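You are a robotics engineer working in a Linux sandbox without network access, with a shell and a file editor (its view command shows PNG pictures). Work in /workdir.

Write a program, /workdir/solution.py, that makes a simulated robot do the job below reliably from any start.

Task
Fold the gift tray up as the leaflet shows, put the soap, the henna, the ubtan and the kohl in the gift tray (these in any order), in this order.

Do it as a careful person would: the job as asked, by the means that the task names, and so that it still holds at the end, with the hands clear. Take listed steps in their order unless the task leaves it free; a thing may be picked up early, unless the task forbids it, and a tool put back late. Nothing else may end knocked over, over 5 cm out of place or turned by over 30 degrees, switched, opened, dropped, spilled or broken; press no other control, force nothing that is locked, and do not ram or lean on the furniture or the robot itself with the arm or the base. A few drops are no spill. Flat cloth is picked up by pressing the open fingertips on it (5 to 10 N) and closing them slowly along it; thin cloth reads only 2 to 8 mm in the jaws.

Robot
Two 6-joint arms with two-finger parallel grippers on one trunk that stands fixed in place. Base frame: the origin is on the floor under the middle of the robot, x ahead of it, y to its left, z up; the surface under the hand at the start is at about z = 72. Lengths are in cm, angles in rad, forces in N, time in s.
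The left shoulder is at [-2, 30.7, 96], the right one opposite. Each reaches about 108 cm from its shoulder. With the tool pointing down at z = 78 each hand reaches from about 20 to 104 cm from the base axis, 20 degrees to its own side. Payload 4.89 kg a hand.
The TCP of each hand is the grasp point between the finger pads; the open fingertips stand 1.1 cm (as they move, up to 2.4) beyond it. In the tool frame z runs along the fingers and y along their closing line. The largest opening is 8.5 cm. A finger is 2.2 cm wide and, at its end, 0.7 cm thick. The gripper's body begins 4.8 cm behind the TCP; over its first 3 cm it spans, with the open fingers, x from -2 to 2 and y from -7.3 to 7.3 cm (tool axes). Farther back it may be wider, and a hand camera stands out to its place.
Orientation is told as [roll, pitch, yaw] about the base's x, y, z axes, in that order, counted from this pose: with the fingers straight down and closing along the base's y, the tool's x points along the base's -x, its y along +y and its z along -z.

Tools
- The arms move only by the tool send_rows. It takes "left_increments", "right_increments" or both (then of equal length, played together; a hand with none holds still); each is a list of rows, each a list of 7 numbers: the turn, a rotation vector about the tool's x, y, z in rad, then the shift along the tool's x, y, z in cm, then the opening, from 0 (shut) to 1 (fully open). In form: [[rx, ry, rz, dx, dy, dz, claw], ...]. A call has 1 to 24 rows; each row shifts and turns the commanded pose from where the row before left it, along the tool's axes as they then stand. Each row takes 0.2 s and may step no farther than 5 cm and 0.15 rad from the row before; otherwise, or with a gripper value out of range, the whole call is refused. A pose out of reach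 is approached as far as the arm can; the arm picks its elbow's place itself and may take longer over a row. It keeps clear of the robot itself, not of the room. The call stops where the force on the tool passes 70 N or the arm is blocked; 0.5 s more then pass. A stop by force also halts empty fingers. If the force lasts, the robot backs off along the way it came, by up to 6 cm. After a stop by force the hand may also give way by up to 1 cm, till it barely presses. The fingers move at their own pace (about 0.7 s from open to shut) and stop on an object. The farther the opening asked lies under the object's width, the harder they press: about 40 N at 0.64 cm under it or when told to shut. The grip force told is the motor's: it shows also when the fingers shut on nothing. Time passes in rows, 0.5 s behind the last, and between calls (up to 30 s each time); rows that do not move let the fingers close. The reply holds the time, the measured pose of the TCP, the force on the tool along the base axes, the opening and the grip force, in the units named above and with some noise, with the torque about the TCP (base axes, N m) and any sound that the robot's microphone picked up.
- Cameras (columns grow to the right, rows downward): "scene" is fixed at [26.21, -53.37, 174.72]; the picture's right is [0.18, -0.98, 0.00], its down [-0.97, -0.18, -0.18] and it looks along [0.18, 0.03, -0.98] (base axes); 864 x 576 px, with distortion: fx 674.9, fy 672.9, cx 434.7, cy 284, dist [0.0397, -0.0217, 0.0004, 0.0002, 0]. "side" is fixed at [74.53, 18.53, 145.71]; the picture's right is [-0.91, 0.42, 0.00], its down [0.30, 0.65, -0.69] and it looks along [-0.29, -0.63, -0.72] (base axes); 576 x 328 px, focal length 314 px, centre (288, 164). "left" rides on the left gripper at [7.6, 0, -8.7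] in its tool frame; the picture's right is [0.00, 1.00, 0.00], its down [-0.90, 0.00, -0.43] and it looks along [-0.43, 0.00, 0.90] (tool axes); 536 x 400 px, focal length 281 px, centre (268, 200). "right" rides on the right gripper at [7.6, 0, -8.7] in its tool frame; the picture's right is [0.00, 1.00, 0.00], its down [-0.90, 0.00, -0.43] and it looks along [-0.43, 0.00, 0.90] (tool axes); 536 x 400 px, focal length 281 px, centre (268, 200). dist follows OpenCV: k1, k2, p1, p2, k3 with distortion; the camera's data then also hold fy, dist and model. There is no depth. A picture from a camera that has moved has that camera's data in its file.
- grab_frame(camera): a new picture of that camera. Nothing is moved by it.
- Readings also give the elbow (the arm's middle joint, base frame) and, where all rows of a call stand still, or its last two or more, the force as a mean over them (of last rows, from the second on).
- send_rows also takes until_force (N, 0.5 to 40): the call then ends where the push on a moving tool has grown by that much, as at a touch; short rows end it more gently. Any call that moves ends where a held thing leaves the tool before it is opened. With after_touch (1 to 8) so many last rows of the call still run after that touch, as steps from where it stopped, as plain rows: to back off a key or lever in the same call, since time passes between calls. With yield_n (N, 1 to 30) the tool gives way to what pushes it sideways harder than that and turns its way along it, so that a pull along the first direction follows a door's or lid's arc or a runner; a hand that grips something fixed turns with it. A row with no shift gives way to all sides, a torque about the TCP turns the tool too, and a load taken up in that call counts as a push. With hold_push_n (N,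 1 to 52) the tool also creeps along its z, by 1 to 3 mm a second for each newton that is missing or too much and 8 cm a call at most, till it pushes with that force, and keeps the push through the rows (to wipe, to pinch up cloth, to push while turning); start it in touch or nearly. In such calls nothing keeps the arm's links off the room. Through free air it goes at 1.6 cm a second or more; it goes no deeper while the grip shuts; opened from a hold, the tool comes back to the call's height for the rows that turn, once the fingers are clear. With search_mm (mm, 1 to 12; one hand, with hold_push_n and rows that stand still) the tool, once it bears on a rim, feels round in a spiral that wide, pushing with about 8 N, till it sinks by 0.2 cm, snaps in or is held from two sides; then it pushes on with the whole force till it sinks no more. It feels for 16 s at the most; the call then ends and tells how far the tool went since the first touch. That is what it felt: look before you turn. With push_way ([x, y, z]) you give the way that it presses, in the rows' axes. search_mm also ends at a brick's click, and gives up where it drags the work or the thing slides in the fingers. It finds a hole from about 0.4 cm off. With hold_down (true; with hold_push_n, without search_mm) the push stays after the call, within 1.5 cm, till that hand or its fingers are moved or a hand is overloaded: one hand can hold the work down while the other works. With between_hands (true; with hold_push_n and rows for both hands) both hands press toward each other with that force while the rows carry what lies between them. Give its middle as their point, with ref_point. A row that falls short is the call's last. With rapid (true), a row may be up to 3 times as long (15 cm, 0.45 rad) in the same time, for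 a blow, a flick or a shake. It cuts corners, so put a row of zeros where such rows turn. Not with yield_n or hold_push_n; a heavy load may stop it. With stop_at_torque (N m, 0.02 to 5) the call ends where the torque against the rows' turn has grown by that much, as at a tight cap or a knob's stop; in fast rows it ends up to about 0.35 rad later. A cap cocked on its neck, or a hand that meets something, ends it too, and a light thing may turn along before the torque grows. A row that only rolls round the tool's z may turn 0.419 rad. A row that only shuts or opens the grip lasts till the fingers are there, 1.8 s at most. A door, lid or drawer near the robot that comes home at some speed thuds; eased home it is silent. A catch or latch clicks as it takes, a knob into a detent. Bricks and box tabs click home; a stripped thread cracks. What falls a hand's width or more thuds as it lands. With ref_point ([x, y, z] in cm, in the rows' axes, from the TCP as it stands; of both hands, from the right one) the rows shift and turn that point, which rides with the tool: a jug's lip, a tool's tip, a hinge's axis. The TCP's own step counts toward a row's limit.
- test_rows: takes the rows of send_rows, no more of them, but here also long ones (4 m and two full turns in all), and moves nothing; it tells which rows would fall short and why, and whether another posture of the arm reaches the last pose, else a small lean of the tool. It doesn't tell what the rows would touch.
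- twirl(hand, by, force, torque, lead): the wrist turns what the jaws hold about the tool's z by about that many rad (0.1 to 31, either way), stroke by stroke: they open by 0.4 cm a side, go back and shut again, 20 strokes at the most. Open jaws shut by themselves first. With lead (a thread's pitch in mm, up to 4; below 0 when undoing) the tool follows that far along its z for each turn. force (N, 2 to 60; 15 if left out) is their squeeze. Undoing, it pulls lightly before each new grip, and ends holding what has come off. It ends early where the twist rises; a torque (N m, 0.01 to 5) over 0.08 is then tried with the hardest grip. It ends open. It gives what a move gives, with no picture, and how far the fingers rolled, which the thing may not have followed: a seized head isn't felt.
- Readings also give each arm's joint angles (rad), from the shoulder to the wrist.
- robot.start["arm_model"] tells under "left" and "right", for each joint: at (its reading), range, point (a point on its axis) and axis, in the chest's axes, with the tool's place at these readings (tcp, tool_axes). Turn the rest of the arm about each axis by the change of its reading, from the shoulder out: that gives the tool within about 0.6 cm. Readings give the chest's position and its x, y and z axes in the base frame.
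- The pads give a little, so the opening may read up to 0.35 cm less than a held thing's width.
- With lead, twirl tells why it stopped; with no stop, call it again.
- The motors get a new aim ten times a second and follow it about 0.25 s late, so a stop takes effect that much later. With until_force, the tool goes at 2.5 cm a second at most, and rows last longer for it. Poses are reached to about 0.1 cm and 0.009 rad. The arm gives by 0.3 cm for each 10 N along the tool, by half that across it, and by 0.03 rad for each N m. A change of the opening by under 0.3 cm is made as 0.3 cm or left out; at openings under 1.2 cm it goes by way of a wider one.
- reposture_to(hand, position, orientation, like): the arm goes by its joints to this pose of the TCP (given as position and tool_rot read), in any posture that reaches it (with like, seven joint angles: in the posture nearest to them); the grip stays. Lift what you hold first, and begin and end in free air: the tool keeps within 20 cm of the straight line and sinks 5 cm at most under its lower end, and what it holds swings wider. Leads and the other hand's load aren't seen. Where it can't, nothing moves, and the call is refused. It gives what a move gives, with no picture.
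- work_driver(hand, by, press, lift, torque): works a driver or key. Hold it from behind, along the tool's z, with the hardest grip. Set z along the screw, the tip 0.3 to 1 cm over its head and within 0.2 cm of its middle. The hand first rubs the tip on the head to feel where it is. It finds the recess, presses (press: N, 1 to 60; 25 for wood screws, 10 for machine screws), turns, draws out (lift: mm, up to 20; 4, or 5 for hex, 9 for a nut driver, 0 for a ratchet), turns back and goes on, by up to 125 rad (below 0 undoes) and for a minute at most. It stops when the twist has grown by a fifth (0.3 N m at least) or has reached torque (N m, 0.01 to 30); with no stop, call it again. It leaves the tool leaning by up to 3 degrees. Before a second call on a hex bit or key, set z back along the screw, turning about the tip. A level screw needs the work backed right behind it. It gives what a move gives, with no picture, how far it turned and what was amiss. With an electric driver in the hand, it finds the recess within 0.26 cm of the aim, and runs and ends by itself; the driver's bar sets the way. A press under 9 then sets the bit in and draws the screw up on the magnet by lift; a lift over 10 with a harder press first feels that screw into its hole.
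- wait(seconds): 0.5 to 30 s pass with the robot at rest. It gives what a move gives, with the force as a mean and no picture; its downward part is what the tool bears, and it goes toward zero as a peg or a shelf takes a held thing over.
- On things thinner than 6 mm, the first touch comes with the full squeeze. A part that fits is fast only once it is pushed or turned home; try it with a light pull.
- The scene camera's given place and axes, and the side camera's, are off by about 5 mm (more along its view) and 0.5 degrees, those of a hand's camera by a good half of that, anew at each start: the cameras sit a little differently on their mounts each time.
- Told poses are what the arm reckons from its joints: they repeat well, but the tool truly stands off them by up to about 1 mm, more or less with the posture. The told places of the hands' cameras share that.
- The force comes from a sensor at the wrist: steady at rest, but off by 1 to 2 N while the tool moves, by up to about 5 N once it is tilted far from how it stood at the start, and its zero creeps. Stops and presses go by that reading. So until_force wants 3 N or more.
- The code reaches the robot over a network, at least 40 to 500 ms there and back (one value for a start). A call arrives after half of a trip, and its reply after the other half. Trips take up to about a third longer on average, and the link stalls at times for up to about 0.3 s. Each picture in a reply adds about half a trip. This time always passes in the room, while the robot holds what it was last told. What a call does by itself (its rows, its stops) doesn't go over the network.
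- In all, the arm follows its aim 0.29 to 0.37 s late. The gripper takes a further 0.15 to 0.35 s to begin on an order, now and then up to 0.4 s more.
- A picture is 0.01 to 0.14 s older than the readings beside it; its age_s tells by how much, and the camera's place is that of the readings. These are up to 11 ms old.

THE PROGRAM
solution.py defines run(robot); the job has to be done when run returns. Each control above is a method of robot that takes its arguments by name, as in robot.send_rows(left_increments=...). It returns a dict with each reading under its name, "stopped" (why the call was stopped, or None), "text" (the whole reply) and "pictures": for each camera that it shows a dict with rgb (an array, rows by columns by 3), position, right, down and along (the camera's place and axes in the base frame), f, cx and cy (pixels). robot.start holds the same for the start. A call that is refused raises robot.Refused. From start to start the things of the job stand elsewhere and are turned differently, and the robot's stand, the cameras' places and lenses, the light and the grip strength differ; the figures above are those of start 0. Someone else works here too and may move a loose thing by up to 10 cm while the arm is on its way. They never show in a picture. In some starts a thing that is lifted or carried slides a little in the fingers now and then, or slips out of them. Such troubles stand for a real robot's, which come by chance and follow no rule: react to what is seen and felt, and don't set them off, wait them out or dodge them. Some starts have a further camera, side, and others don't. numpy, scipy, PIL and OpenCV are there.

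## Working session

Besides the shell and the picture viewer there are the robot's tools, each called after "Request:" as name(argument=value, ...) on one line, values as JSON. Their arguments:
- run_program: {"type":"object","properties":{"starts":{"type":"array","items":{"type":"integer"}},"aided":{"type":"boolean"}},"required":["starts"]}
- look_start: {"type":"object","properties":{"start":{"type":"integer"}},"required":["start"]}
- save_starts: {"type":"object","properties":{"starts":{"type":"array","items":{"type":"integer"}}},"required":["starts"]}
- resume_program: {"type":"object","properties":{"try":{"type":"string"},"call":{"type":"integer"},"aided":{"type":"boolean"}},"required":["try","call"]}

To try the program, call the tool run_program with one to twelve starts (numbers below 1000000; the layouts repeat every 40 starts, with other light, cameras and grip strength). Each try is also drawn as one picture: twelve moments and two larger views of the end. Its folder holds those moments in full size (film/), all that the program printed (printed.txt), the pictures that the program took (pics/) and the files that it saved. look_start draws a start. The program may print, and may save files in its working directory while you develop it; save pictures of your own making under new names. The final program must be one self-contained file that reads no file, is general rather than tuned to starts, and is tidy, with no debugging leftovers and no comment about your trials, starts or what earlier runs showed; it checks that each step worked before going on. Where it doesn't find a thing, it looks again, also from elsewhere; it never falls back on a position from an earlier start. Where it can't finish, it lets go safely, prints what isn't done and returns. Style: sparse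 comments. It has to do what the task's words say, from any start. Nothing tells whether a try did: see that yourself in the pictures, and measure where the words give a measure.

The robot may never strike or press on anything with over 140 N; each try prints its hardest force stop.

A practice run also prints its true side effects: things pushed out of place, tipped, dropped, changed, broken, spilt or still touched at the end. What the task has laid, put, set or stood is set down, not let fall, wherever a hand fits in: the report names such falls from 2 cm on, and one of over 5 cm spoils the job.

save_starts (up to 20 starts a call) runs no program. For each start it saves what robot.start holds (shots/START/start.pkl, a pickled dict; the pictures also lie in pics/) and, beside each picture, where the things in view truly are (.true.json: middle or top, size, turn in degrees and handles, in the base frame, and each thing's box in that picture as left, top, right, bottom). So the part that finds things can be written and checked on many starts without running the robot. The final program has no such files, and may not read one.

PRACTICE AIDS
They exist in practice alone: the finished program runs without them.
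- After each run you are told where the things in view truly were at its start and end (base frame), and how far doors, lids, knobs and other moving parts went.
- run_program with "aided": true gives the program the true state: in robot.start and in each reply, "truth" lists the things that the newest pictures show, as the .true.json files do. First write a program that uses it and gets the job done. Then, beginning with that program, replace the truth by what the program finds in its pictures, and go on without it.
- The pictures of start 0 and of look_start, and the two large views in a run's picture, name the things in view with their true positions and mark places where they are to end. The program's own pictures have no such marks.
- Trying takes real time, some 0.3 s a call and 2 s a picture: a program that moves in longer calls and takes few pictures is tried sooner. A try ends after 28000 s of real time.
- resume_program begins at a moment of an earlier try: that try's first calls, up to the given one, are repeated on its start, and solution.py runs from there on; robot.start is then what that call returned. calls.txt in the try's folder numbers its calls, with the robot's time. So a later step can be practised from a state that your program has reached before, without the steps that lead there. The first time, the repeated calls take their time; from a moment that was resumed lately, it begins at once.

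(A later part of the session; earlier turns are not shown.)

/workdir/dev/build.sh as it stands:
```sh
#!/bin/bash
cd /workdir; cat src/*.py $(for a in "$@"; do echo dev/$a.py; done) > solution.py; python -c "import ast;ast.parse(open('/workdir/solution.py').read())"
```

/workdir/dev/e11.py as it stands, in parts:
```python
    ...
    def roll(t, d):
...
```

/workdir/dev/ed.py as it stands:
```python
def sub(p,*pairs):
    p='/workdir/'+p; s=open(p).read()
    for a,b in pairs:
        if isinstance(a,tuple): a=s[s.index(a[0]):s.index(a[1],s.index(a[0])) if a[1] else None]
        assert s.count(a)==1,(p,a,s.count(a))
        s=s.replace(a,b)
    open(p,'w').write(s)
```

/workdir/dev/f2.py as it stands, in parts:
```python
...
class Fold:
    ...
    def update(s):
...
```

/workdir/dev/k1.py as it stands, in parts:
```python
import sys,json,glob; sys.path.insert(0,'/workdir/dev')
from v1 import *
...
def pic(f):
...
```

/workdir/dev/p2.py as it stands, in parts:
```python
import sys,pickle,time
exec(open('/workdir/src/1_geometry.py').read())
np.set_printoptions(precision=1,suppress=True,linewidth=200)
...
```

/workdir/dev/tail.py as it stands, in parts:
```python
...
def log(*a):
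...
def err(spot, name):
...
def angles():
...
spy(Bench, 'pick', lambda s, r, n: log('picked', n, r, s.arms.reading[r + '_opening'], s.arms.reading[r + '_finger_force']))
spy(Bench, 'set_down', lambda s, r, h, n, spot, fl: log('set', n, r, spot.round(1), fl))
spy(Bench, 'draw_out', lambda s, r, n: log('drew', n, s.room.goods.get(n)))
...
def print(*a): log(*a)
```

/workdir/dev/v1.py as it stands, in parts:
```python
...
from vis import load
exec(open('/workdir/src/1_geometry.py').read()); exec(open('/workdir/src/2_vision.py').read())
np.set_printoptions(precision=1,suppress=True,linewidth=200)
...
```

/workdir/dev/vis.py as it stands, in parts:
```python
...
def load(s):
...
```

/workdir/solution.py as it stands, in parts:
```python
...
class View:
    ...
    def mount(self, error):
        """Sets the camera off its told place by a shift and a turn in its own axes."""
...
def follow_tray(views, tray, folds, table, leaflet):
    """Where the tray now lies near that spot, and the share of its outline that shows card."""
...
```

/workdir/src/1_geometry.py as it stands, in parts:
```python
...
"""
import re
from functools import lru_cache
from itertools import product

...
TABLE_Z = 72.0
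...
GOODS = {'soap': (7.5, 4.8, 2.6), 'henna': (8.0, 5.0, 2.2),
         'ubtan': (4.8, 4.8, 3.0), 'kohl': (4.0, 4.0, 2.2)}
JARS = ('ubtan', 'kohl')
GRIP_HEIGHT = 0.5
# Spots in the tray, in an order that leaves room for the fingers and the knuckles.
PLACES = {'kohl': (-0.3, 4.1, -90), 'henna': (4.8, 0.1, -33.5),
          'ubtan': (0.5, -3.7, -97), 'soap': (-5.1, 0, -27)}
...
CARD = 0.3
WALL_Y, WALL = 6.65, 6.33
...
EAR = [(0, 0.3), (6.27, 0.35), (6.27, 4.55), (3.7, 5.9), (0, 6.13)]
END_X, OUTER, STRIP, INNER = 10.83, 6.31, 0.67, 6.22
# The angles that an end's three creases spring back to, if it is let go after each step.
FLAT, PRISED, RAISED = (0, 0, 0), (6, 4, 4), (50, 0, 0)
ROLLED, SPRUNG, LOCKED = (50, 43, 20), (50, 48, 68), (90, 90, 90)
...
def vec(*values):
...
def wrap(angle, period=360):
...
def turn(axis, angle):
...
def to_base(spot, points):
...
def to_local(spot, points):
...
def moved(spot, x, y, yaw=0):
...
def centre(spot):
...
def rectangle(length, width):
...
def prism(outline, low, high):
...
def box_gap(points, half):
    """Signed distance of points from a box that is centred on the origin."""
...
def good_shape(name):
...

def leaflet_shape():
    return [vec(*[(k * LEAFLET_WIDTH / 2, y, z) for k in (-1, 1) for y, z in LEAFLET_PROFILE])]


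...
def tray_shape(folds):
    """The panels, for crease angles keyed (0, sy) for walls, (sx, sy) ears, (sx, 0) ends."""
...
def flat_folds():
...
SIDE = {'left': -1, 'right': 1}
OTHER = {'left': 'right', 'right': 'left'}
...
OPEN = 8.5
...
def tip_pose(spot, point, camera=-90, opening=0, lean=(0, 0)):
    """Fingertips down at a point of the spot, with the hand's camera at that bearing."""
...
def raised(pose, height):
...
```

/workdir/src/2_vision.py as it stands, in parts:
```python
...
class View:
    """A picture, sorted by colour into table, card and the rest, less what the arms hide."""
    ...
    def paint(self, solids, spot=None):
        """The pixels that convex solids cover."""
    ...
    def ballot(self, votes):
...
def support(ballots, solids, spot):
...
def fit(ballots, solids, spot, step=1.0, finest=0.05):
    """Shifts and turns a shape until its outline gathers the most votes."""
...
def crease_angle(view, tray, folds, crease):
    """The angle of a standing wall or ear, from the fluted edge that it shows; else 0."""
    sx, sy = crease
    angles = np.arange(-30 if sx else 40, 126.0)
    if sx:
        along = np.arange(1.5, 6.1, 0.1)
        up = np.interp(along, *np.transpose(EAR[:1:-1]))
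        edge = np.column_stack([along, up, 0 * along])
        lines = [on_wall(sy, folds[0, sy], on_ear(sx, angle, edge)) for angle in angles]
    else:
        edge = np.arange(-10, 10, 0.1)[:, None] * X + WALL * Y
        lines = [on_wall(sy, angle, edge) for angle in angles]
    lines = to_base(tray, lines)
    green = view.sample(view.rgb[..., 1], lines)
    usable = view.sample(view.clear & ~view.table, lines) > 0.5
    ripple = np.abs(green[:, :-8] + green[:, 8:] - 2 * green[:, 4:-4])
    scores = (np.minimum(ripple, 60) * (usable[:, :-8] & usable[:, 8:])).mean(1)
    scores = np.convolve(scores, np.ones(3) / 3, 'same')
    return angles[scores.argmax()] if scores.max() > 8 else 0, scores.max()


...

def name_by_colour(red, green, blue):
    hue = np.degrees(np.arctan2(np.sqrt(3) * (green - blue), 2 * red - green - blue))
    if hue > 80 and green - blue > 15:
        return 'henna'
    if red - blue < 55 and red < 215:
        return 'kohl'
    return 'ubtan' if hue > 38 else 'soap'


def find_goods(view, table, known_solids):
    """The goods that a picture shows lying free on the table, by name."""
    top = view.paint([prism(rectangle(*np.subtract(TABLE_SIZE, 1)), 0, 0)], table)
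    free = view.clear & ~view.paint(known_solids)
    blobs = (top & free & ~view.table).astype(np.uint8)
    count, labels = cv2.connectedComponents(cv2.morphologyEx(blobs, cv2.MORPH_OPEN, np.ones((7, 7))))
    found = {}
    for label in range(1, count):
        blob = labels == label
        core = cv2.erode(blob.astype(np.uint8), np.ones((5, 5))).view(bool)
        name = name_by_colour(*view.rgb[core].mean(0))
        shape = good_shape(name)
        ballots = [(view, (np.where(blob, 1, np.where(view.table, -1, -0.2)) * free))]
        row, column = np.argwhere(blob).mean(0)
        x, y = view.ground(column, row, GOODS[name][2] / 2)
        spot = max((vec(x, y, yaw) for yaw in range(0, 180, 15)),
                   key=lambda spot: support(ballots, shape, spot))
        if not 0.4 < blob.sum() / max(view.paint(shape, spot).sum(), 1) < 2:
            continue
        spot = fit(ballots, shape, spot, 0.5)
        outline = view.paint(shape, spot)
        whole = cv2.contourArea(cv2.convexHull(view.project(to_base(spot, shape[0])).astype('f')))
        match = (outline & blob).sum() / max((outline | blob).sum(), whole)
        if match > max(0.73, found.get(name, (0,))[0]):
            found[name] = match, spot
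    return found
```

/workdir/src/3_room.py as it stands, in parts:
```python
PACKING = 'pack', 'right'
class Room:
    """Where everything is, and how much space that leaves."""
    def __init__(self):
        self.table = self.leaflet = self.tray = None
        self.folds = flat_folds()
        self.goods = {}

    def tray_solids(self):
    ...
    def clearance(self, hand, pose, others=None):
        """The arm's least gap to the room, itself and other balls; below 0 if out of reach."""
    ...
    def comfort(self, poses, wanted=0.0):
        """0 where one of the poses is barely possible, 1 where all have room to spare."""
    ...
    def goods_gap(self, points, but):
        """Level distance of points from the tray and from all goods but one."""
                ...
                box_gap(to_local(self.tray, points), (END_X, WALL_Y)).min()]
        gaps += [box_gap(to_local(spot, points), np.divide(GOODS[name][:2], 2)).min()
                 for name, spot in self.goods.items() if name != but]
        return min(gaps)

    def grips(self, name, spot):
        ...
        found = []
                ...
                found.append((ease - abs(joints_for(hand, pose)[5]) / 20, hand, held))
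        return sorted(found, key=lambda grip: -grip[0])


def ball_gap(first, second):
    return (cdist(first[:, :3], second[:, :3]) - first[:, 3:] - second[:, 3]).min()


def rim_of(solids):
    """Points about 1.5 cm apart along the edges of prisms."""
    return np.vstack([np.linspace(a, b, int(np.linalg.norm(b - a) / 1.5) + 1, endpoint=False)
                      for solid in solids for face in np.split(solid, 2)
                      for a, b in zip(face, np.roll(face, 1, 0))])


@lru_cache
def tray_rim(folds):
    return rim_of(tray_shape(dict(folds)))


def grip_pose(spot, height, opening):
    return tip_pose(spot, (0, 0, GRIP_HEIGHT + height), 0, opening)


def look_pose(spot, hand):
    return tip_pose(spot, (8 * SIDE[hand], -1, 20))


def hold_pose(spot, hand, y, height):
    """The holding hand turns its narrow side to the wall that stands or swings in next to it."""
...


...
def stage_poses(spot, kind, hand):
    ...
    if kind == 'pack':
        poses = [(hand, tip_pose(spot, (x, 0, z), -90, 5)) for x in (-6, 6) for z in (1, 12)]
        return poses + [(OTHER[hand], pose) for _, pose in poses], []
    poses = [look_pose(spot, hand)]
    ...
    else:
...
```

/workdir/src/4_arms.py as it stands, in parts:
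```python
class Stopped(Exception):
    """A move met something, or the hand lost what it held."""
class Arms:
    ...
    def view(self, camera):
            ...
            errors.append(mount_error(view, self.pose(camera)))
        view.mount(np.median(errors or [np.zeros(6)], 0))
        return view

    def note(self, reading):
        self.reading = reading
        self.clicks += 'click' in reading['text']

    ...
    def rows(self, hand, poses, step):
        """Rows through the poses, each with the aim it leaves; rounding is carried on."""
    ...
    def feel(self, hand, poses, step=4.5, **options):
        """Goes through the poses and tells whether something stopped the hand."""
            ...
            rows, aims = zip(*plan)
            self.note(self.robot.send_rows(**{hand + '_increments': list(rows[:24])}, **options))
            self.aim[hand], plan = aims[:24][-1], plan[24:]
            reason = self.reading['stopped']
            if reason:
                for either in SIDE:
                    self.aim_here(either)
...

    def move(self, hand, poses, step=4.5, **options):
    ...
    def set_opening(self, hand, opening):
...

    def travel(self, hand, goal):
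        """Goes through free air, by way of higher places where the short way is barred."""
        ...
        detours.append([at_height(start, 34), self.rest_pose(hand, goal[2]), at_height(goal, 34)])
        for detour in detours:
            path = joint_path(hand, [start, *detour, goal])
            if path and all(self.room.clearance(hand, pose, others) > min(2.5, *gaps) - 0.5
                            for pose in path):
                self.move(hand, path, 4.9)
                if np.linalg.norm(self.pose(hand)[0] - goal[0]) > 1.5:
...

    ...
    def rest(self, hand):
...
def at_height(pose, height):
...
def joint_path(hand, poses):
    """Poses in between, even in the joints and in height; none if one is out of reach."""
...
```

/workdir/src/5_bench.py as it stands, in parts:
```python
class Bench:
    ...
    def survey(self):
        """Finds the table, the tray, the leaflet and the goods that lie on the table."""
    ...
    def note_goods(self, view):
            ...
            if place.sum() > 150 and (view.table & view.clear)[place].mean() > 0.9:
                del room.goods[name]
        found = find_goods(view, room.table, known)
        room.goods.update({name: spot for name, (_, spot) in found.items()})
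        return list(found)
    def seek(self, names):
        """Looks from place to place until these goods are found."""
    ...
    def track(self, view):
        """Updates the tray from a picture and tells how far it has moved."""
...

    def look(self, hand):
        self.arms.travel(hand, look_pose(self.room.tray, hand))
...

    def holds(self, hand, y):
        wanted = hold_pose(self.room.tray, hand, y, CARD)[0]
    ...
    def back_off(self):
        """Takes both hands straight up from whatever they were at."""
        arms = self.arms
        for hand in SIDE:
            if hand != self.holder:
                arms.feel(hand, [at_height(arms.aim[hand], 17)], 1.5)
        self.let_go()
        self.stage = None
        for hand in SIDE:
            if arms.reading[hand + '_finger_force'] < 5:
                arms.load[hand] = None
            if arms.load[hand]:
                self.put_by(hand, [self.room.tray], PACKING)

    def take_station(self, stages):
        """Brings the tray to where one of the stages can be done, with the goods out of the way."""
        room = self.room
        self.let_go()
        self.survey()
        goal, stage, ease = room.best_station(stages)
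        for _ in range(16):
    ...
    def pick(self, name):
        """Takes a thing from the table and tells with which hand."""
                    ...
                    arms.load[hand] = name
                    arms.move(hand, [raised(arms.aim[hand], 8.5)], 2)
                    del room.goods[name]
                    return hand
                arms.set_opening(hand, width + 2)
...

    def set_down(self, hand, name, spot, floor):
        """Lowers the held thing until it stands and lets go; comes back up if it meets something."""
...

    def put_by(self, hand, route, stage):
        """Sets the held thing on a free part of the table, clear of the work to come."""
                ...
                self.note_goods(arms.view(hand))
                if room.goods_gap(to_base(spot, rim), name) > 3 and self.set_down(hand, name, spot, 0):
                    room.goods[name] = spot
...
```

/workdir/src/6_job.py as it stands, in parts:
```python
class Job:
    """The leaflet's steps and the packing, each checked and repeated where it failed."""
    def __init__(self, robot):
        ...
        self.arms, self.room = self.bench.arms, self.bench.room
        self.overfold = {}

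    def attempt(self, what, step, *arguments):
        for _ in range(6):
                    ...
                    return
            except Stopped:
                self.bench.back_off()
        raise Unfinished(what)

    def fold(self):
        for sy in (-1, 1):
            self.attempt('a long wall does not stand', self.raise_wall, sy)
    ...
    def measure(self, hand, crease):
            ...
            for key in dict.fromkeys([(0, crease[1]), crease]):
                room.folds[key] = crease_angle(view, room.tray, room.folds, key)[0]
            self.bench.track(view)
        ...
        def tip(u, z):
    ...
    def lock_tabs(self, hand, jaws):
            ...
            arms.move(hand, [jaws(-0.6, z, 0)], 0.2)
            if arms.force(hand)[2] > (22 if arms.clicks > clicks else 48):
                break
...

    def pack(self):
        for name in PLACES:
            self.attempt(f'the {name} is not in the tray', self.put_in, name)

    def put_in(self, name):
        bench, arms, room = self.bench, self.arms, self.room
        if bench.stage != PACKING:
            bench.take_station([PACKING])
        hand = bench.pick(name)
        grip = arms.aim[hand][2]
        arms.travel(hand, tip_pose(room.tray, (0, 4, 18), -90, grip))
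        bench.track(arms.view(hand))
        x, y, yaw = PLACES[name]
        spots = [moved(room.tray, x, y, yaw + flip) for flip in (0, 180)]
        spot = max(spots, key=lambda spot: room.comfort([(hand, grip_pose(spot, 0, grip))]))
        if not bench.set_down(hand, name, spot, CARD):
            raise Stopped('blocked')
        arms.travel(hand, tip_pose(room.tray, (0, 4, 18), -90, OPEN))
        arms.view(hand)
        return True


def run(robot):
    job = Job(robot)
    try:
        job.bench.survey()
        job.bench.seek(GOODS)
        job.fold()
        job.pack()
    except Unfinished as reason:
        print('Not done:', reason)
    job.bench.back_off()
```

View /tmp/m.png

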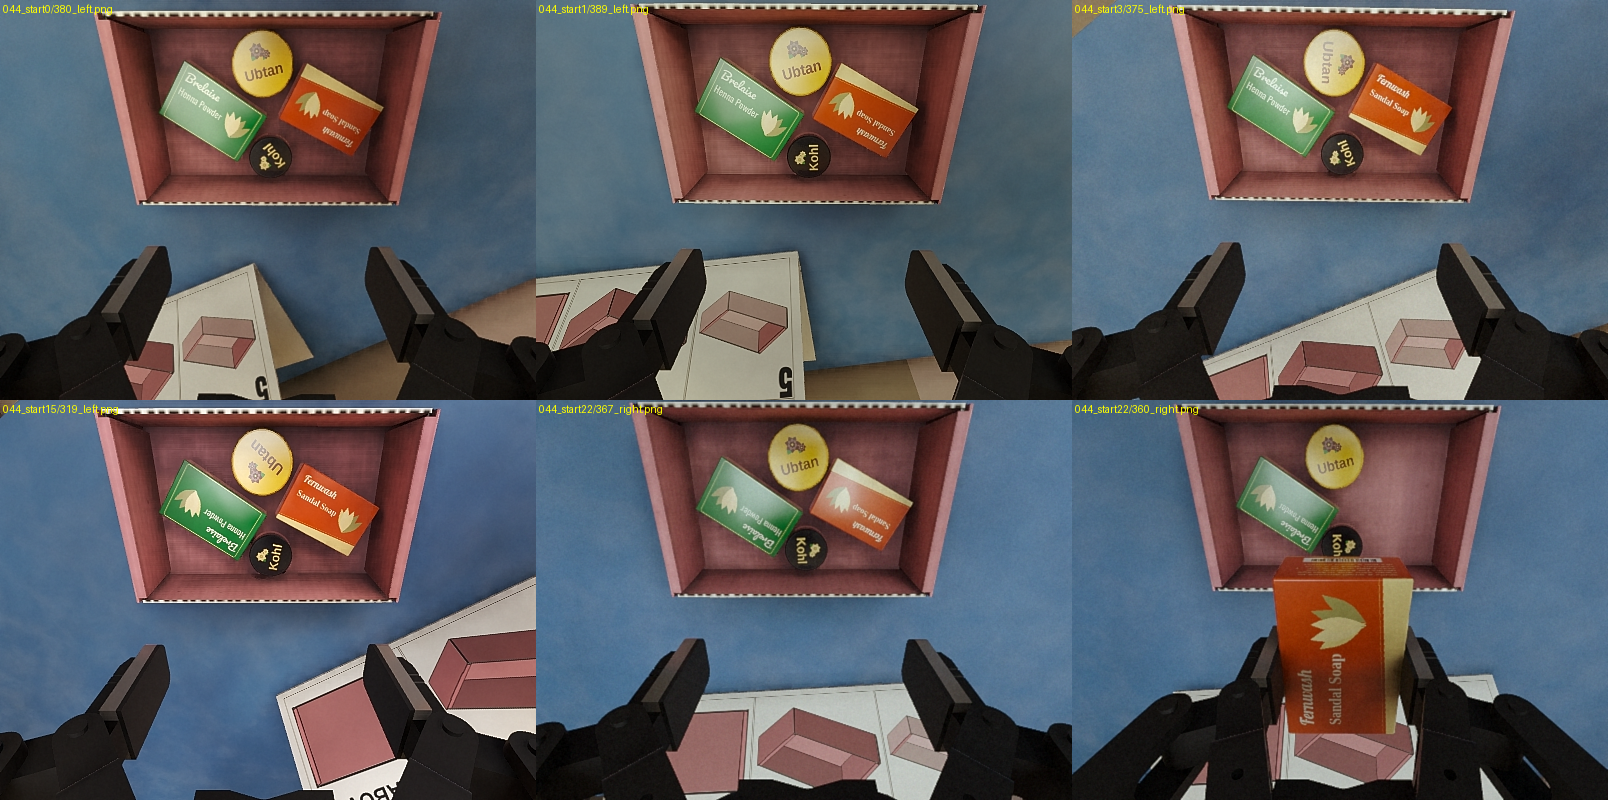

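```bash
cd /workdir && cat > dev/k2.py <<'E'
from k1 import *
ims=[]
for f in ('0/pics/380_left','3/pics/375_left','15/pics/319_left','22/pics/367_right'):
    v=View(pic(f'/workdir/runs/044_start{f}.png'),[(vec(0,0,0),vec(0,0,1),1)])
    r,g,b=v.rgb.transpose(2,0,1)
    s=np.s_[0:215,90:450]
    m=v.card[s]
    R,G,B=np.median(v.rgb[s][m],0); print(R,G,B)
    hue=np.degrees(np.arctan2(np.sqrt(3)*(g-b),2*r-g-b)); h0=np.median(hue[s][m])
    a=np.log((r+12)/(g+12)); a0=np.median(a[s][m]); print(h0,a0,np.percentile(hue[s][m],[2,10,90,98]))
    im=[np.clip(128+(hue-h0)*6,0,255),np.clip(a/a0*128,0,255)]
    im=[cv2.applyColorMap(i[s].astype(np.uint8),cv2.COLORMAP_JET) for i in im]
    k=((abs(hue-h0)>9)|(a<0.45*a0))[s]
    ims.append(np.vstack(im+[np.dstack([k*255]*3).astype(np.uint8)]))
cv2.imwrite('/tmp/f.png',np.hstack(ims))
E
cd dev && python k2.py
```

```text
100.4048 52.819756 46.192295
5.851437687148535 0.4981115 [ 1.44  3.24  9.54 17.76]
121.11947 68.46286 60.899612
6.078462340512932 0.47899824 [-0.69  2.84 10.33 16.3 ]
118.20188 64.244484 62.41387
1.20141160448645 0.49276084 [-12.37  -3.51   5.32  14.13]
107.79064 63.000484 59.77248
1.4496625203877636 0.4412639 [-19.48  -1.9   12.7   19.09]
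```

View /tmp/f.png

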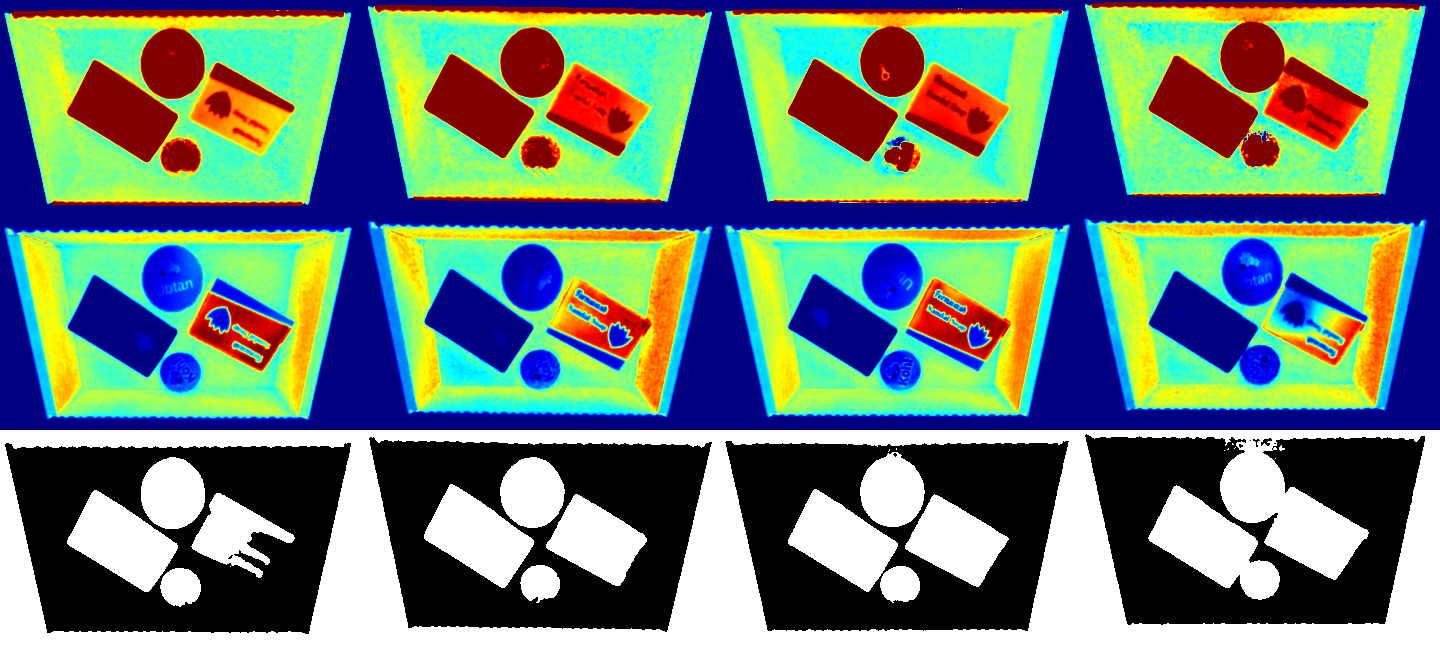

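```bash
cd /workdir
cat > /tmp/e.py <<'E'
import sys; sys.path.insert(0,'/workdir/dev')
from ed import sub
sub('src/1_geometry.py',
("END_X, OUTER, STRIP, INNER = 10.83, 6.31, 0.67, 6.22\n","END_X, OUTER, STRIP, INNER = 10.83, 6.31, 0.67, 6.22\nINSIDE = (19.9, 13.0)\n"))
sub('src/2_vision.py',
("    return angles[scores.argmax()] if scores.max() > 8 else 0, scores.max()","    return angles[scores.argmax()] if scores.max() > 8 else 0"),
(("def name_by_colour","def find_goods"),'''def hue_of(rgb):
    return np.degrees(np.arctan2(rgb @ (0, np.sqrt(3), -np.sqrt(3)), rgb @ (2, -1, -1)))


def name_by_colour(rgb):
    red, green, blue = np.moveaxis(rgb, -1, 0)
    hue = hue_of(rgb)
    return np.select([(hue > 80) & (green - blue > 15), (red - blue < 55) & (red < 215), hue > 38],
                     ['henna', 'kohl', 'ubtan'], 'soap')


'''),
("name = name_by_colour(*view.rgb[core].mean(0))","name = str(name_by_colour(view.rgb[core].mean(0)))"),
('''            found[name] = match, spot
    return found
''','''            found[name] = match, spot
    return {name: spot for name, (_, spot) in found.items()}


def find_packed(view, tray):
    """The goods that a picture from above shows in the folded tray, as spots of the tray."""
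    inside = view.paint([prism(rectangle(*INSIDE), 0, 3.5)], tray) & view.clear
    card = view.paint([prism(rectangle(*INSIDE), 0, WALL)], tray) & view.clear & view.card
    hue, redness = hue_of(view.rgb), np.log(view.rgb + 12) @ (1, -1, 0)
    odd = np.hypot((hue - np.median(hue[card])) / 10,
                   (redness / np.median(redness[card]) - 1.1) / 0.6) > 1
    odd, names, found = odd & inside, name_by_colour(view.rgb), {}
    for name in GOODS:
        shape = [good_shape(name)[0] + CARD * Z]
        ballots = [view.ballot(np.where(odd, np.where(names == name, 1, 0.2), -1))]
        grid = product(range(-8, 9, 2), range(-4, 5, 2), range(0, 180, 180 if name in JARS else 30))
        spot = max((moved(tray, *place) for place in grid),
                   key=lambda spot: support(ballots, shape, spot))
        spot = fit(ballots, shape, spot, 0.5)
        outline = view.paint(shape, spot)
        if odd[outline].mean() > 0.6 and (odd & (names == name))[outline].mean() > 0.35:
            found[name] = vec(*to_local(tray, centre(spot))[:2], spot[2] - tray[2])
            odd &= ~outline
    return found
'''))
sub('src/5_bench.py',("room.goods.update({name: spot for name, (_, spot) in found.items()})","room.goods.update(found)"))
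sub('src/6_job.py',("room.folds, key)[0]","room.folds, key)"))
E
python /tmp/e.py
cat > dev/k3.py <<'E'
from k1 import *
import time
F={k:90 for k in flat_folds()}; F.update({(-1,0):LOCKED,(1,0):LOCKED,(0,1):88,(0,-1):88})
for run in sys.argv[1:]:
  for f in sorted(glob.glob(f'/workdir/runs/{run}/pics/*.png'),key=lambda f:int(f.split('/')[-1].split('_')[0]))[-22:]:
    p=pic(f)
    if abs(p['position'][2]-99.8)>0.25: continue
    v=View(p,[(vec(0,0,0),vec(0,0,1),1)])
    yaw=np.degrees(np.arctan2(-p['right'][1],-p['right'][0])); tray=moved(vec(*p['position'][:2],yaw),0,3.6)
    tray=fit([v.ballot(v.card-0.5)],tray_shape(F),tray); t=time.time()
    r=find_packed(v,tray)
    print(f[14:],{n:vec(*(s-PLACES[n])[:2],0 if n in JARS else wrap(s[2]-PLACES[n][2],180)).round(1).tolist() for n,s in r.items()},'%.1f'%(time.time()-t))
E
cd dev; python k3.py 044_start0 044_start3 044_start15 044_start22
```

```text
044_start0/pics/325_right.png {'kohl': [-0.1, 0.1, 0.0]} 0.2
044_start0/pics/343_right.png {'henna': [-0.0, -0.2, 0.8], 'kohl': [0.0, -0.3, 0.0]} 0.2
044_start0/pics/362_left.png {'henna': [0.1, -0.3, -0.1], 'ubtan': [0.0, -0.5, 0.0], 'kohl': [0.3, -0.5, 0.0]} 0.3
044_start0/pics/380_left.png {'soap': [-0.5, -0.5, 0.8], 'henna': [-0.0, -0.3, -0.1], 'ubtan': [-0.1, -0.4, 0.0], 'kohl': [0.1, -0.5, 0.0]} 0.2
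044_start3/pics/312_right.png {'kohl': [0.3, -0.0, 0.0]} 0.2
044_start3/pics/338_right.png {'henna': [0.4, -0.4, -0.1], 'kohl': [0.0, 0.1, 0.0]} 0.2
044_start3/pics/357_left.png {'henna': [0.4, -0.5, -1.0], 'ubtan': [0.0, -0.4, 0.0], 'kohl': [0.1, -0.0, 0.0]} 0.3
044_start3/pics/375_left.png {'soap': [-0.0, -0.4, -0.1], 'henna': [0.5, -0.5, -0.1], 'ubtan': [0.1, -0.4, 0.0], 'kohl': [0.2, -0.1, 0.0]} 0.2
044_start15/pics/261_right.png {'kohl': [0.1, 0.1, 0.0]} 0.2
044_start15/pics/282_right.png {'henna': [0.2, -0.2, 1.7], 'kohl': [0.4, -0.5, 0.0]} 0.3
044_start15/pics/301_left.png {'henna': [-0.1, -0.2, -0.1], 'ubtan': [-0.1, -0.4, 0.0], 'kohl': [0.1, -0.6, 0.0]} 0.3
044_start15/pics/319_left.png {'soap': [-0.2, -0.3, -0.1], 'henna': [-0.1, -0.2, -0.1], 'ubtan': [-0.1, -0.4, 0.0], 'kohl': [0.1, -0.7, 0.0]} 0.3
044_start22/pics/296_right.png {'kohl': [-0.0, -0.1, 0.0]} 0.2
044_start22/pics/324_right.png {'henna': [-0.2, 0.8, -0.1], 'kohl': [0.0, 0.7, 0.0]} 0.2
044_start22/pics/347_left.png {'henna': [-0.3, 0.1, -0.1], 'ubtan': [-0.4, -0.3, 0.0], 'kohl': [-0.2, -0.4, 0.0]} 0.3
044_start22/pics/367_right.png {'soap': [0.1, 0.5, -0.1], 'henna': [-0.2, 0.8, -0.5], 'ubtan': [-0.2, 0.5, 0.0], 'kohl': [0.1, 0.4, 0.0]} 0.3
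```

```bash
cd /workdir && cat > dev/k4.py <<'E'
from v1 import *
exec(open('/workdir/src/3_room.py').read())
np.set_printoptions(precision=2)
def good_gap(name,spot,points):
    half=np.divide(GOODS[name][:2],2)
    p=to_local(spot,points)
    return np.linalg.norm(p[...,:2],axis=-1)-half[0] if name in JARS else box_gap(p,half)
def gaps(P):
    out={};done={}
    for n,s in P.items():
        s=vec(*s); w=GOODS[n][1]
        d=lambda o:np.vstack([np.linspace(a,b,30) for a,b in zip(o,np.roll(o,1,0))])
        body=to_base(s,d(good_shape(n)[0][:len(good_shape(n)[0])//2])); fing=to_base(s,d(prism(rectangle(2.2,w+2.6),0,0)[:4])); kn=to_base(s,prism(rectangle(3.8,w+7),0,0))
        wall=lambda p:-box_gap(p,np.divide(INSIDE,2)).max()
        out[n]=[wall(body),wall(kn)]+[good_gap(m,t,p).min() for m,t in done.items() for p in (body,fing)]
        done[n]=s
    return out
if __name__=='__main__':
    for n,g in gaps(PLACES).items(): print(n,vec(*g))
E
cd dev; python k4.py; ls; grep -l "knuck" *.py
```

```text
kohl [0.4 0.5]
henna [0.43 0.25 0.46 3.36]
ubtan [0.42 0.2  3.47 4.54 0.66 0.41]
soap [0.42 0.38 1.43 0.51 0.78 3.42 0.52 3.17]
build.sh
c1.py
c2.py
c3.py
c4.py
crops.py
e1.py
e10.py
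e11.py
e12.py
e13.py
e2.py
e3.py
e4.py
e5.py
e6.py
e7.py
e8.py
e9.py
ed.py
f1.py
f2.py
k1.py
k2.py
k3.py
k4.py
last.sh
layouts.pkl
lib.py
log.sh
mk.sh
mont.py
mv.sh
p1.py
p2.py
p3.py
pack.py
t1.py
t2.py
t3.py
t4.py
t5.py
tail.py
tops.py
v1.py
v2.py
v3.py
vis.py
x1.py
x2.py
xl.py
```

```bash
cd /workdir && cat > /tmp/e.py <<'E'
import sys; sys.path.insert(0,'/workdir/dev')
from ed import sub
sub('src/1_geometry.py',
('''def leaflet_shape():''','''def good_gap(name, spot, points):
    """Signed level distance of points from one of the goods."""
    points, half = to_local(spot, points)[..., :2], np.divide(GOODS[name][:2], 2)
    return np.linalg.norm(points, axis=-1) - half[0] if name in JARS else box_gap(points, half)


def leaflet_shape():'''),
("GRIP_HEIGHT = 0.5\n","GRIP_HEIGHT, CARRY_HEIGHT = 0.5, 8.5\n"))
sub('src/3_room.py',
("        self.goods = {}\n","        self.goods, self.packed = {}, {}\n"),
('''        gaps += [box_gap(to_local(spot, points), np.divide(GOODS[name][:2], 2)).min()
                 for name, spot in self.goods.items() if name != but]
''','''        gaps += [good_gap(name, spot, points).min() for name, spot in self.goods.items() if name != but]
'''),
('''        return sorted(found, key=lambda grip: -grip[0])
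''','''        return sorted(found, key=lambda grip: -grip[0])

    def packing_gaps(self, name, places, yaw):
        """The room left for a thing, the fingers and the knuckles at places in the tray."""
        width = GOODS[name][1]
        parts = (good_shape(name), [prism(rectangle(2.2, width + 2.6), 0, 0)],
                 [prism(rectangle(3.6, width + 6.6), 0, 0)])
        thing, fingers, knuckles = (places[:, None] + rim_of(part, 0.5) @ turn(Z, yaw).T for part in parts)
        gaps = [-box_gap(points, np.divide(INSIDE, 2)) for points in (thing, knuckles)]
        gaps += [good_gap(*other, points) for other in self.packed.items() for points in (thing, fingers)]
        return np.hstack(gaps).min(1)

    def place_for(self, name):
        """A thing's own place in the tray or, where that is taken, the nearest free one."""
        own = vec(*PLACES[name])
        if self.packing_gaps(name, own[None], own[2])[0] > -0.1:
            return own
        places = own + vec(*product(np.arange(-14, 14, 0.25), np.arange(-9, 9, 0.25), [0]))
        choices = []
        for spin in range(-90, 90, 5):
            merit = (np.minimum(self.packing_gaps(name, places, own[2] + spin), 0.25)
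                     - np.linalg.norm(places - own, axis=1) / 40 - abs(spin) / 1000)
            choices.append((merit.max(), *places[merit.argmax(), :2], own[2] + spin))
        return vec(*max(choices)[1:])
'''),
('''def rim_of(solids):
    """Points about 1.5 cm apart along the edges of prisms."""
    return np.vstack([np.linspace(a, b, int(np.linalg.norm(b - a) / 1.5) + 1, endpoint=False)''',
'''def rim_of(solids, pitch=1.5):
    """Points along the edges of prisms."""
    return np.vstack([np.linspace(a, b, int(np.linalg.norm(b - a) / pitch) + 1, endpoint=False)'''),
('''def hold_pose(''','''def inspect_pose(spot, opening):
    return tip_pose(spot, (0, 2.5, 19), -90, opening)


def hold_pose('''),
('''        return poses + [(OTHER[hand], pose) for _, pose in poses], []''','''        return list(product(SIDE, [*poses, inspect_pose(spot, OPEN)])), []'''),
("poses = [(hand, tip_pose(spot, (x, 0, z), -90, 5)) for x","poses = [tip_pose(spot, (x, 0, z), -90, 5) for x"))
sub('src/4_arms.py',
('''        view.mount(np.median(errors or [np.zeros(6)], 0))
''','''        view.mount(np.median(errors or [np.zeros(6)], 0))
        if self.load[camera]:
            length, width, height = GOODS[self.load[camera]]
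            held = prism(rectangle(length + 1.5, width + 0.5), -height, 1)
            view.clear &= ~view.paint([self.tip(camera) + held @ self.pose(camera)[1].T])
'''),
('''            self.note(self.robot.send_rows(**{hand + '_increments': list(rows[:24])}, **options))
''','''            try:
                self.note(self.robot.send_rows(**{hand + '_increments': list(rows[:24])}, **options))
            except self.robot.Refused as refusal:
                raise Stopped(str(refusal)) from refusal
'''),
('''        for detour in detours:
            path = joint_path(hand, [start, *detour, goal])
            if path and all(self.room.clearance(hand, pose, others) > min(2.5, *gaps) - 0.5
                            for pose in path):
''','''        least = min(4 if self.load[hand] else 2.5, *gaps) - 0.5
        for detour in detours:
            path = joint_path(hand, [start, *detour, goal])
            if path and all(self.room.clearance(hand, pose, others) > least for pose in path):
'''))
sub('src/5_bench.py',
('''    def holds(self''','''    def inspect(self, hand):
        """Looks down on the folded tray, for its place and for what lies in it."""
        arms, room = self.arms, self.room
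        arms.rest(OTHER[hand])
        for _ in range(3):
            arms.travel(hand, inspect_pose(room.tray, arms.aim[hand][2] if arms.load[hand] else OPEN))
            view = arms.view(hand)
            if self.track(view) < 1:
                break
        if not arms.load[hand]:
            room.packed = find_packed(view, room.tray)

    def holds(self'''),
('''        for hand in SIDE:
            if arms.reading[hand + '_finger_force'] < 5:
                arms.load[hand] = None
            if arms.load[hand]:
                self.put_by(hand, [self.room.tray], PACKING)
''','''        for hand in SIDE:
            if arms.carries(hand):
                self.put_by(hand, [self.room.tray], PACKING)

    def leave(self):
        """Sets down whatever is still held and takes the hands clear."""
        arms = self.arms
        with suppress(Stopped, Unfinished):
            self.back_off()
        for hand in SIDE:
            with suppress(Stopped):
                if arms.carries(hand):
                    drop = TABLE_Z - arms.tip(hand)[2]
                    arms.feel(hand, [raised(arms.aim[hand], drop)], 0.4, until_force=5)
                    arms.release(hand)
                arms.move(hand, [at_height(arms.aim[hand], 17)], 1.5)
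'''),
("arms.move(hand, [raised(arms.aim[hand], 8.5)], 2)\n                    del room.goods[name]\n","del room.goods[name]\n                    arms.move(hand, [raised(arms.aim[hand], CARRY_HEIGHT)], 2)\n"),
(("    def set_down","    def put_by"),'''    def set_down(self, hand, spot, floor, leeway=1.5):
        """Lowers the held thing until it stands and lets go; comes back up if it is stopped too high."""
        arms = self.arms
        grip = arms.aim[hand][2]
        arms.travel(hand, grip_pose(spot, CARRY_HEIGHT, grip))
        if not arms.feel(hand, [grip_pose(spot, floor + 1, grip)], 0.4, until_force=5):
            arms.feel(hand, [grip_pose(spot, floor - 0.35, grip)], 0.15, until_force=5)
        if not arms.carries(hand):
            raise Stopped('the thing slipped out of the fingers')
        down = arms.tip(hand)[2] - TABLE_Z - GRIP_HEIGHT - floor < leeway
        if down:
            arms.release(hand)
        arms.move(hand, [at_height(arms.aim[hand], 11)], 1.2)
        return down

'''),
("self.set_down(hand, name, spot, 0)","self.set_down(hand, spot, 0)"))
sub('src/4_arms.py',
('''    def travel(self''','''    def carries(self, hand):
        """Whether the fingers still press on what they took."""
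        name = self.load[hand]
        if name and (self.reading[hand + '_finger_force'] < 5 or self.pose(hand)[2] < 1):
            self.load[hand] = None
        return bool(self.load[hand])

    def release(self, hand):
        name, self.load[hand] = self.load[hand], None
        self.set_opening(hand, GOODS[name][1] + 0.6)

    def travel(self'''))
sub('src/1_geometry.py',("import re\n","import re\nfrom contextlib import suppress\n"))
sub('src/6_job.py',
("(22 if arms.clicks","(24 if arms.clicks"),
('''            except Stopped:
                self.bench.back_off()
''','''            except Stopped:
                with suppress(Stopped):
                    self.bench.back_off()
'''),
("        self.overfold = {}\n","        self.overfold = {}\n        self.blocked = dict.fromkeys(GOODS, 0)\n"),
('''    def fold(self):
''','''    def look_round(self):
        self.bench.survey()
        self.bench.seek(GOODS)
        return True

    def fold(self):
        self.attempt('the table could not be looked over', self.look_round)
'''),
(("    def pack(self):",None),'''    def pack(self):
        for name in 2 * list(PLACES):
            try:
                self.attempt(f'the {name} did not go into the tray', self.put_in, name)
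            except Unfinished as reason:
                print('Trouble:', reason)

    def put_in(self, name):
        bench, arms, room = self.bench, self.arms, self.room
        if bench.stage != PACKING:
            bench.take_station([PACKING])
            bench.inspect(PACKING[1])
        if name in room.packed:
            return True
        hand = bench.pick(name)
        grip = arms.aim[hand][2]
        x, y, yaw = room.place_for(name)
        yaw = max((yaw, yaw + 180),
                  key=lambda a: room.comfort([(hand, grip_pose(moved(room.tray, x, y, a), 0, grip))]))
        arms.travel(hand, grip_pose(moved(room.tray, x, y, yaw), CARRY_HEIGHT, grip))
        if bench.tray_moved(arms.view(hand)):
            bench.inspect(hand)
        # A thing that finds no way down to the floor in the end rests on the others.
        if not bench.set_down(hand, moved(room.tray, x, y, yaw), CARD, 1.5 if self.blocked[name] < 3 else 4):
            self.blocked[name] += 1
            raise Stopped('something is in the way')
        bench.inspect(hand)
        return name in room.packed

    def undone(self):
        folded = all(self.room.folds[sx, 0] == LOCKED for sx in (-1, 1))
        return (([] if folded else ['folding the gift tray'])
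                + [f'putting the {name} in the tray' for name in GOODS if name not in self.room.packed])


def run(robot):
    job = Job(robot)
    try:
        job.fold()
        job.pack()
    except Unfinished as reason:
        print('Trouble:', reason)
    job.bench.leave()
    print('Not done: ' + ', '.join(job.undone()) if job.undone() else 'The tray is folded and packed.')
'''))
sub('src/5_bench.py',('''    def look(self, hand):''','''    def tray_moved(self, view):
        room = self.room
        tray, share = follow_tray([view], room.tray, room.folds, room.table, room.leaflet)
        return share < 0.6 or np.linalg.norm((tray - room.tray) * (1, 1, 0.1)) > 0.8

    def look(self, hand):'''))
sub('dev/tail.py',
("lambda s, r, h, n, spot, fl: log('set', n, r, spot.round(1), fl))","lambda s, r, h, spot, fl, *a: log('set', r, vec(*to_local(s.room.tray, centre(spot))[:2], spot[2] - s.room.tray[2]).round(1), fl))\nspy(Bench, 'tray_moved', lambda s, r, v: log('close', r, (follow_tray([v], s.room.tray, s.room.folds, s.room.table, s.room.leaflet)[0] - s.room.tray).round(1), 'was off', err(s.room.tray, 'gift tray')))\nspy(Bench, 'inspect', lambda s, r, h: log('packed', h[0], {n[0]: (p - PLACES[n])[:2].round(1).tolist() for n, p in s.room.packed.items()}))"))
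E
python /tmp/e.py; dev/build.sh tail; python -m pyflakes solution.py 2>&1 | head; sed -n '/def put_by/,/def draw_out/p' src/5_bench.py | head -5
```

```text
python3.13: No module named pyflakes
    def put_by(self, hand, route, stage):
        """Sets the held thing on a free part of the table, clear of the work to come."""
        arms, room, name = self.arms, self.room, self.arms.load[hand]
        places = vec(*[moved(room.table, x, y) for x in range(-54, 51, 4) for y in range(-22, 21, 4)])
        gaps = room.work_gaps(places * (1, 1, 0), route, stage)
```

```bash
cd /workdir && cat > /tmp/e.py <<'E'
import sys; sys.path.insert(0,'/workdir/dev')
from ed import sub
sub('src/3_room.py',("places = own + vec(*product(np.arange(-14, 14, 0.25), np.arange(-9, 9, 0.25), [0]))","places = vec(*product(np.arange(-8, 8.1, 0.2), np.arange(-4.4, 4.5, 0.2), own[2:]))"))
E
python /tmp/e.py; cat > dev/k5.py <<'E'
from v1 import *
exec(open('/workdir/src/3_room.py').read())
np.set_printoptions(precision=2)
for first in ({}, {'kohl':vec(0.3,3.6,0)},{'kohl':vec(0,0,0)},{'kohl':vec(-0.3,4.1,0),'henna':vec(3.5,-0.5,-20)}):
    r=Room(); r.packed=dict(first)
    for n in PLACES:
        if n in r.packed: continue
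        t=time.time(); p=r.place_for(n); print(n,p,r.packing_gaps(n,p[None],p[2]),'%.1f'%(time.time()-t),end=' | '); r.packed[n]=p
    print()
E
cd dev; python k5.py; cd ..; dev/build.sh tail; nproc
```

```text
kohl [ -0.3   4.1 -90. ] [0.4] 0.0 | henna [  4.8   0.1 -33.5] [0.43] 0.0 | ubtan [  0.5  -3.7 -97. ] [0.32] 0.0 | soap [ -5.1   0.  -27. ] [0.42] 0.0 | 
henna [ 5.   0.  16.5] [0.29] 4.2 | ubtan [ -2.4  -3.6 -97. ] [0.29] 5.1 | soap [-6.2  0.8  3. ] [-0.2] 6.9 | 
henna [6.  0.  1.5] [-0.11] 4.3 | ubtan [ -3.   -3.6 -97. ] [0.32] 5.5 | soap [-6.2  1.   3. ] [-0.29] 7.7 | 
ubtan [ -2.4  -3.8 -92. ] [0.3] 5.8 | soap [-5.8  0.8  3. ] [-0.09] 7.4 | 
2
```

```bash
cd /workdir && cat > /tmp/e.py <<'E'
import sys; sys.path.insert(0,'/workdir/dev')
from ed import sub
sub('src/3_room.py',("own[2] + spin), 0.25)","own[2] + spin), 0.2)"),("axis=1) / 40 - abs(spin) / 1000)","axis=1) / 15 - abs(spin) / 150)"))
E
python /tmp/e.py; cd dev; python k5.py; cd ..; dev/build.sh tail
```

```text
kohl [ -0.3   4.1 -90. ] [0.4] 0.0 | henna [  4.8   0.1 -33.5] [0.43] 0.0 | ubtan [  0.5  -3.7 -97. ] [0.32] 0.0 | soap [ -5.1   0.  -27. ] [0.42] 0.0 | 
henna [  5.   -0.4 -33.5] [0.13] 4.3 | ubtan [  0.5  -3.7 -97. ] [0.1] 0.0 | soap [ -5.1   0.  -27. ] [0.42] 0.0 | 
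henna [ 5.8 -0.6 -8.5] [-0.18] 4.5 | ubtan [ -2.6  -3.8 -97. ] [0.22] 5.4 | soap [-6.   0.8  3. ] [-0.09] 7.7 | 
ubtan [ -2.4  -3.8 -97. ] [0.22] 5.9 | soap [-5.8  0.8  3. ] [-0.09] 7.4 | 
```

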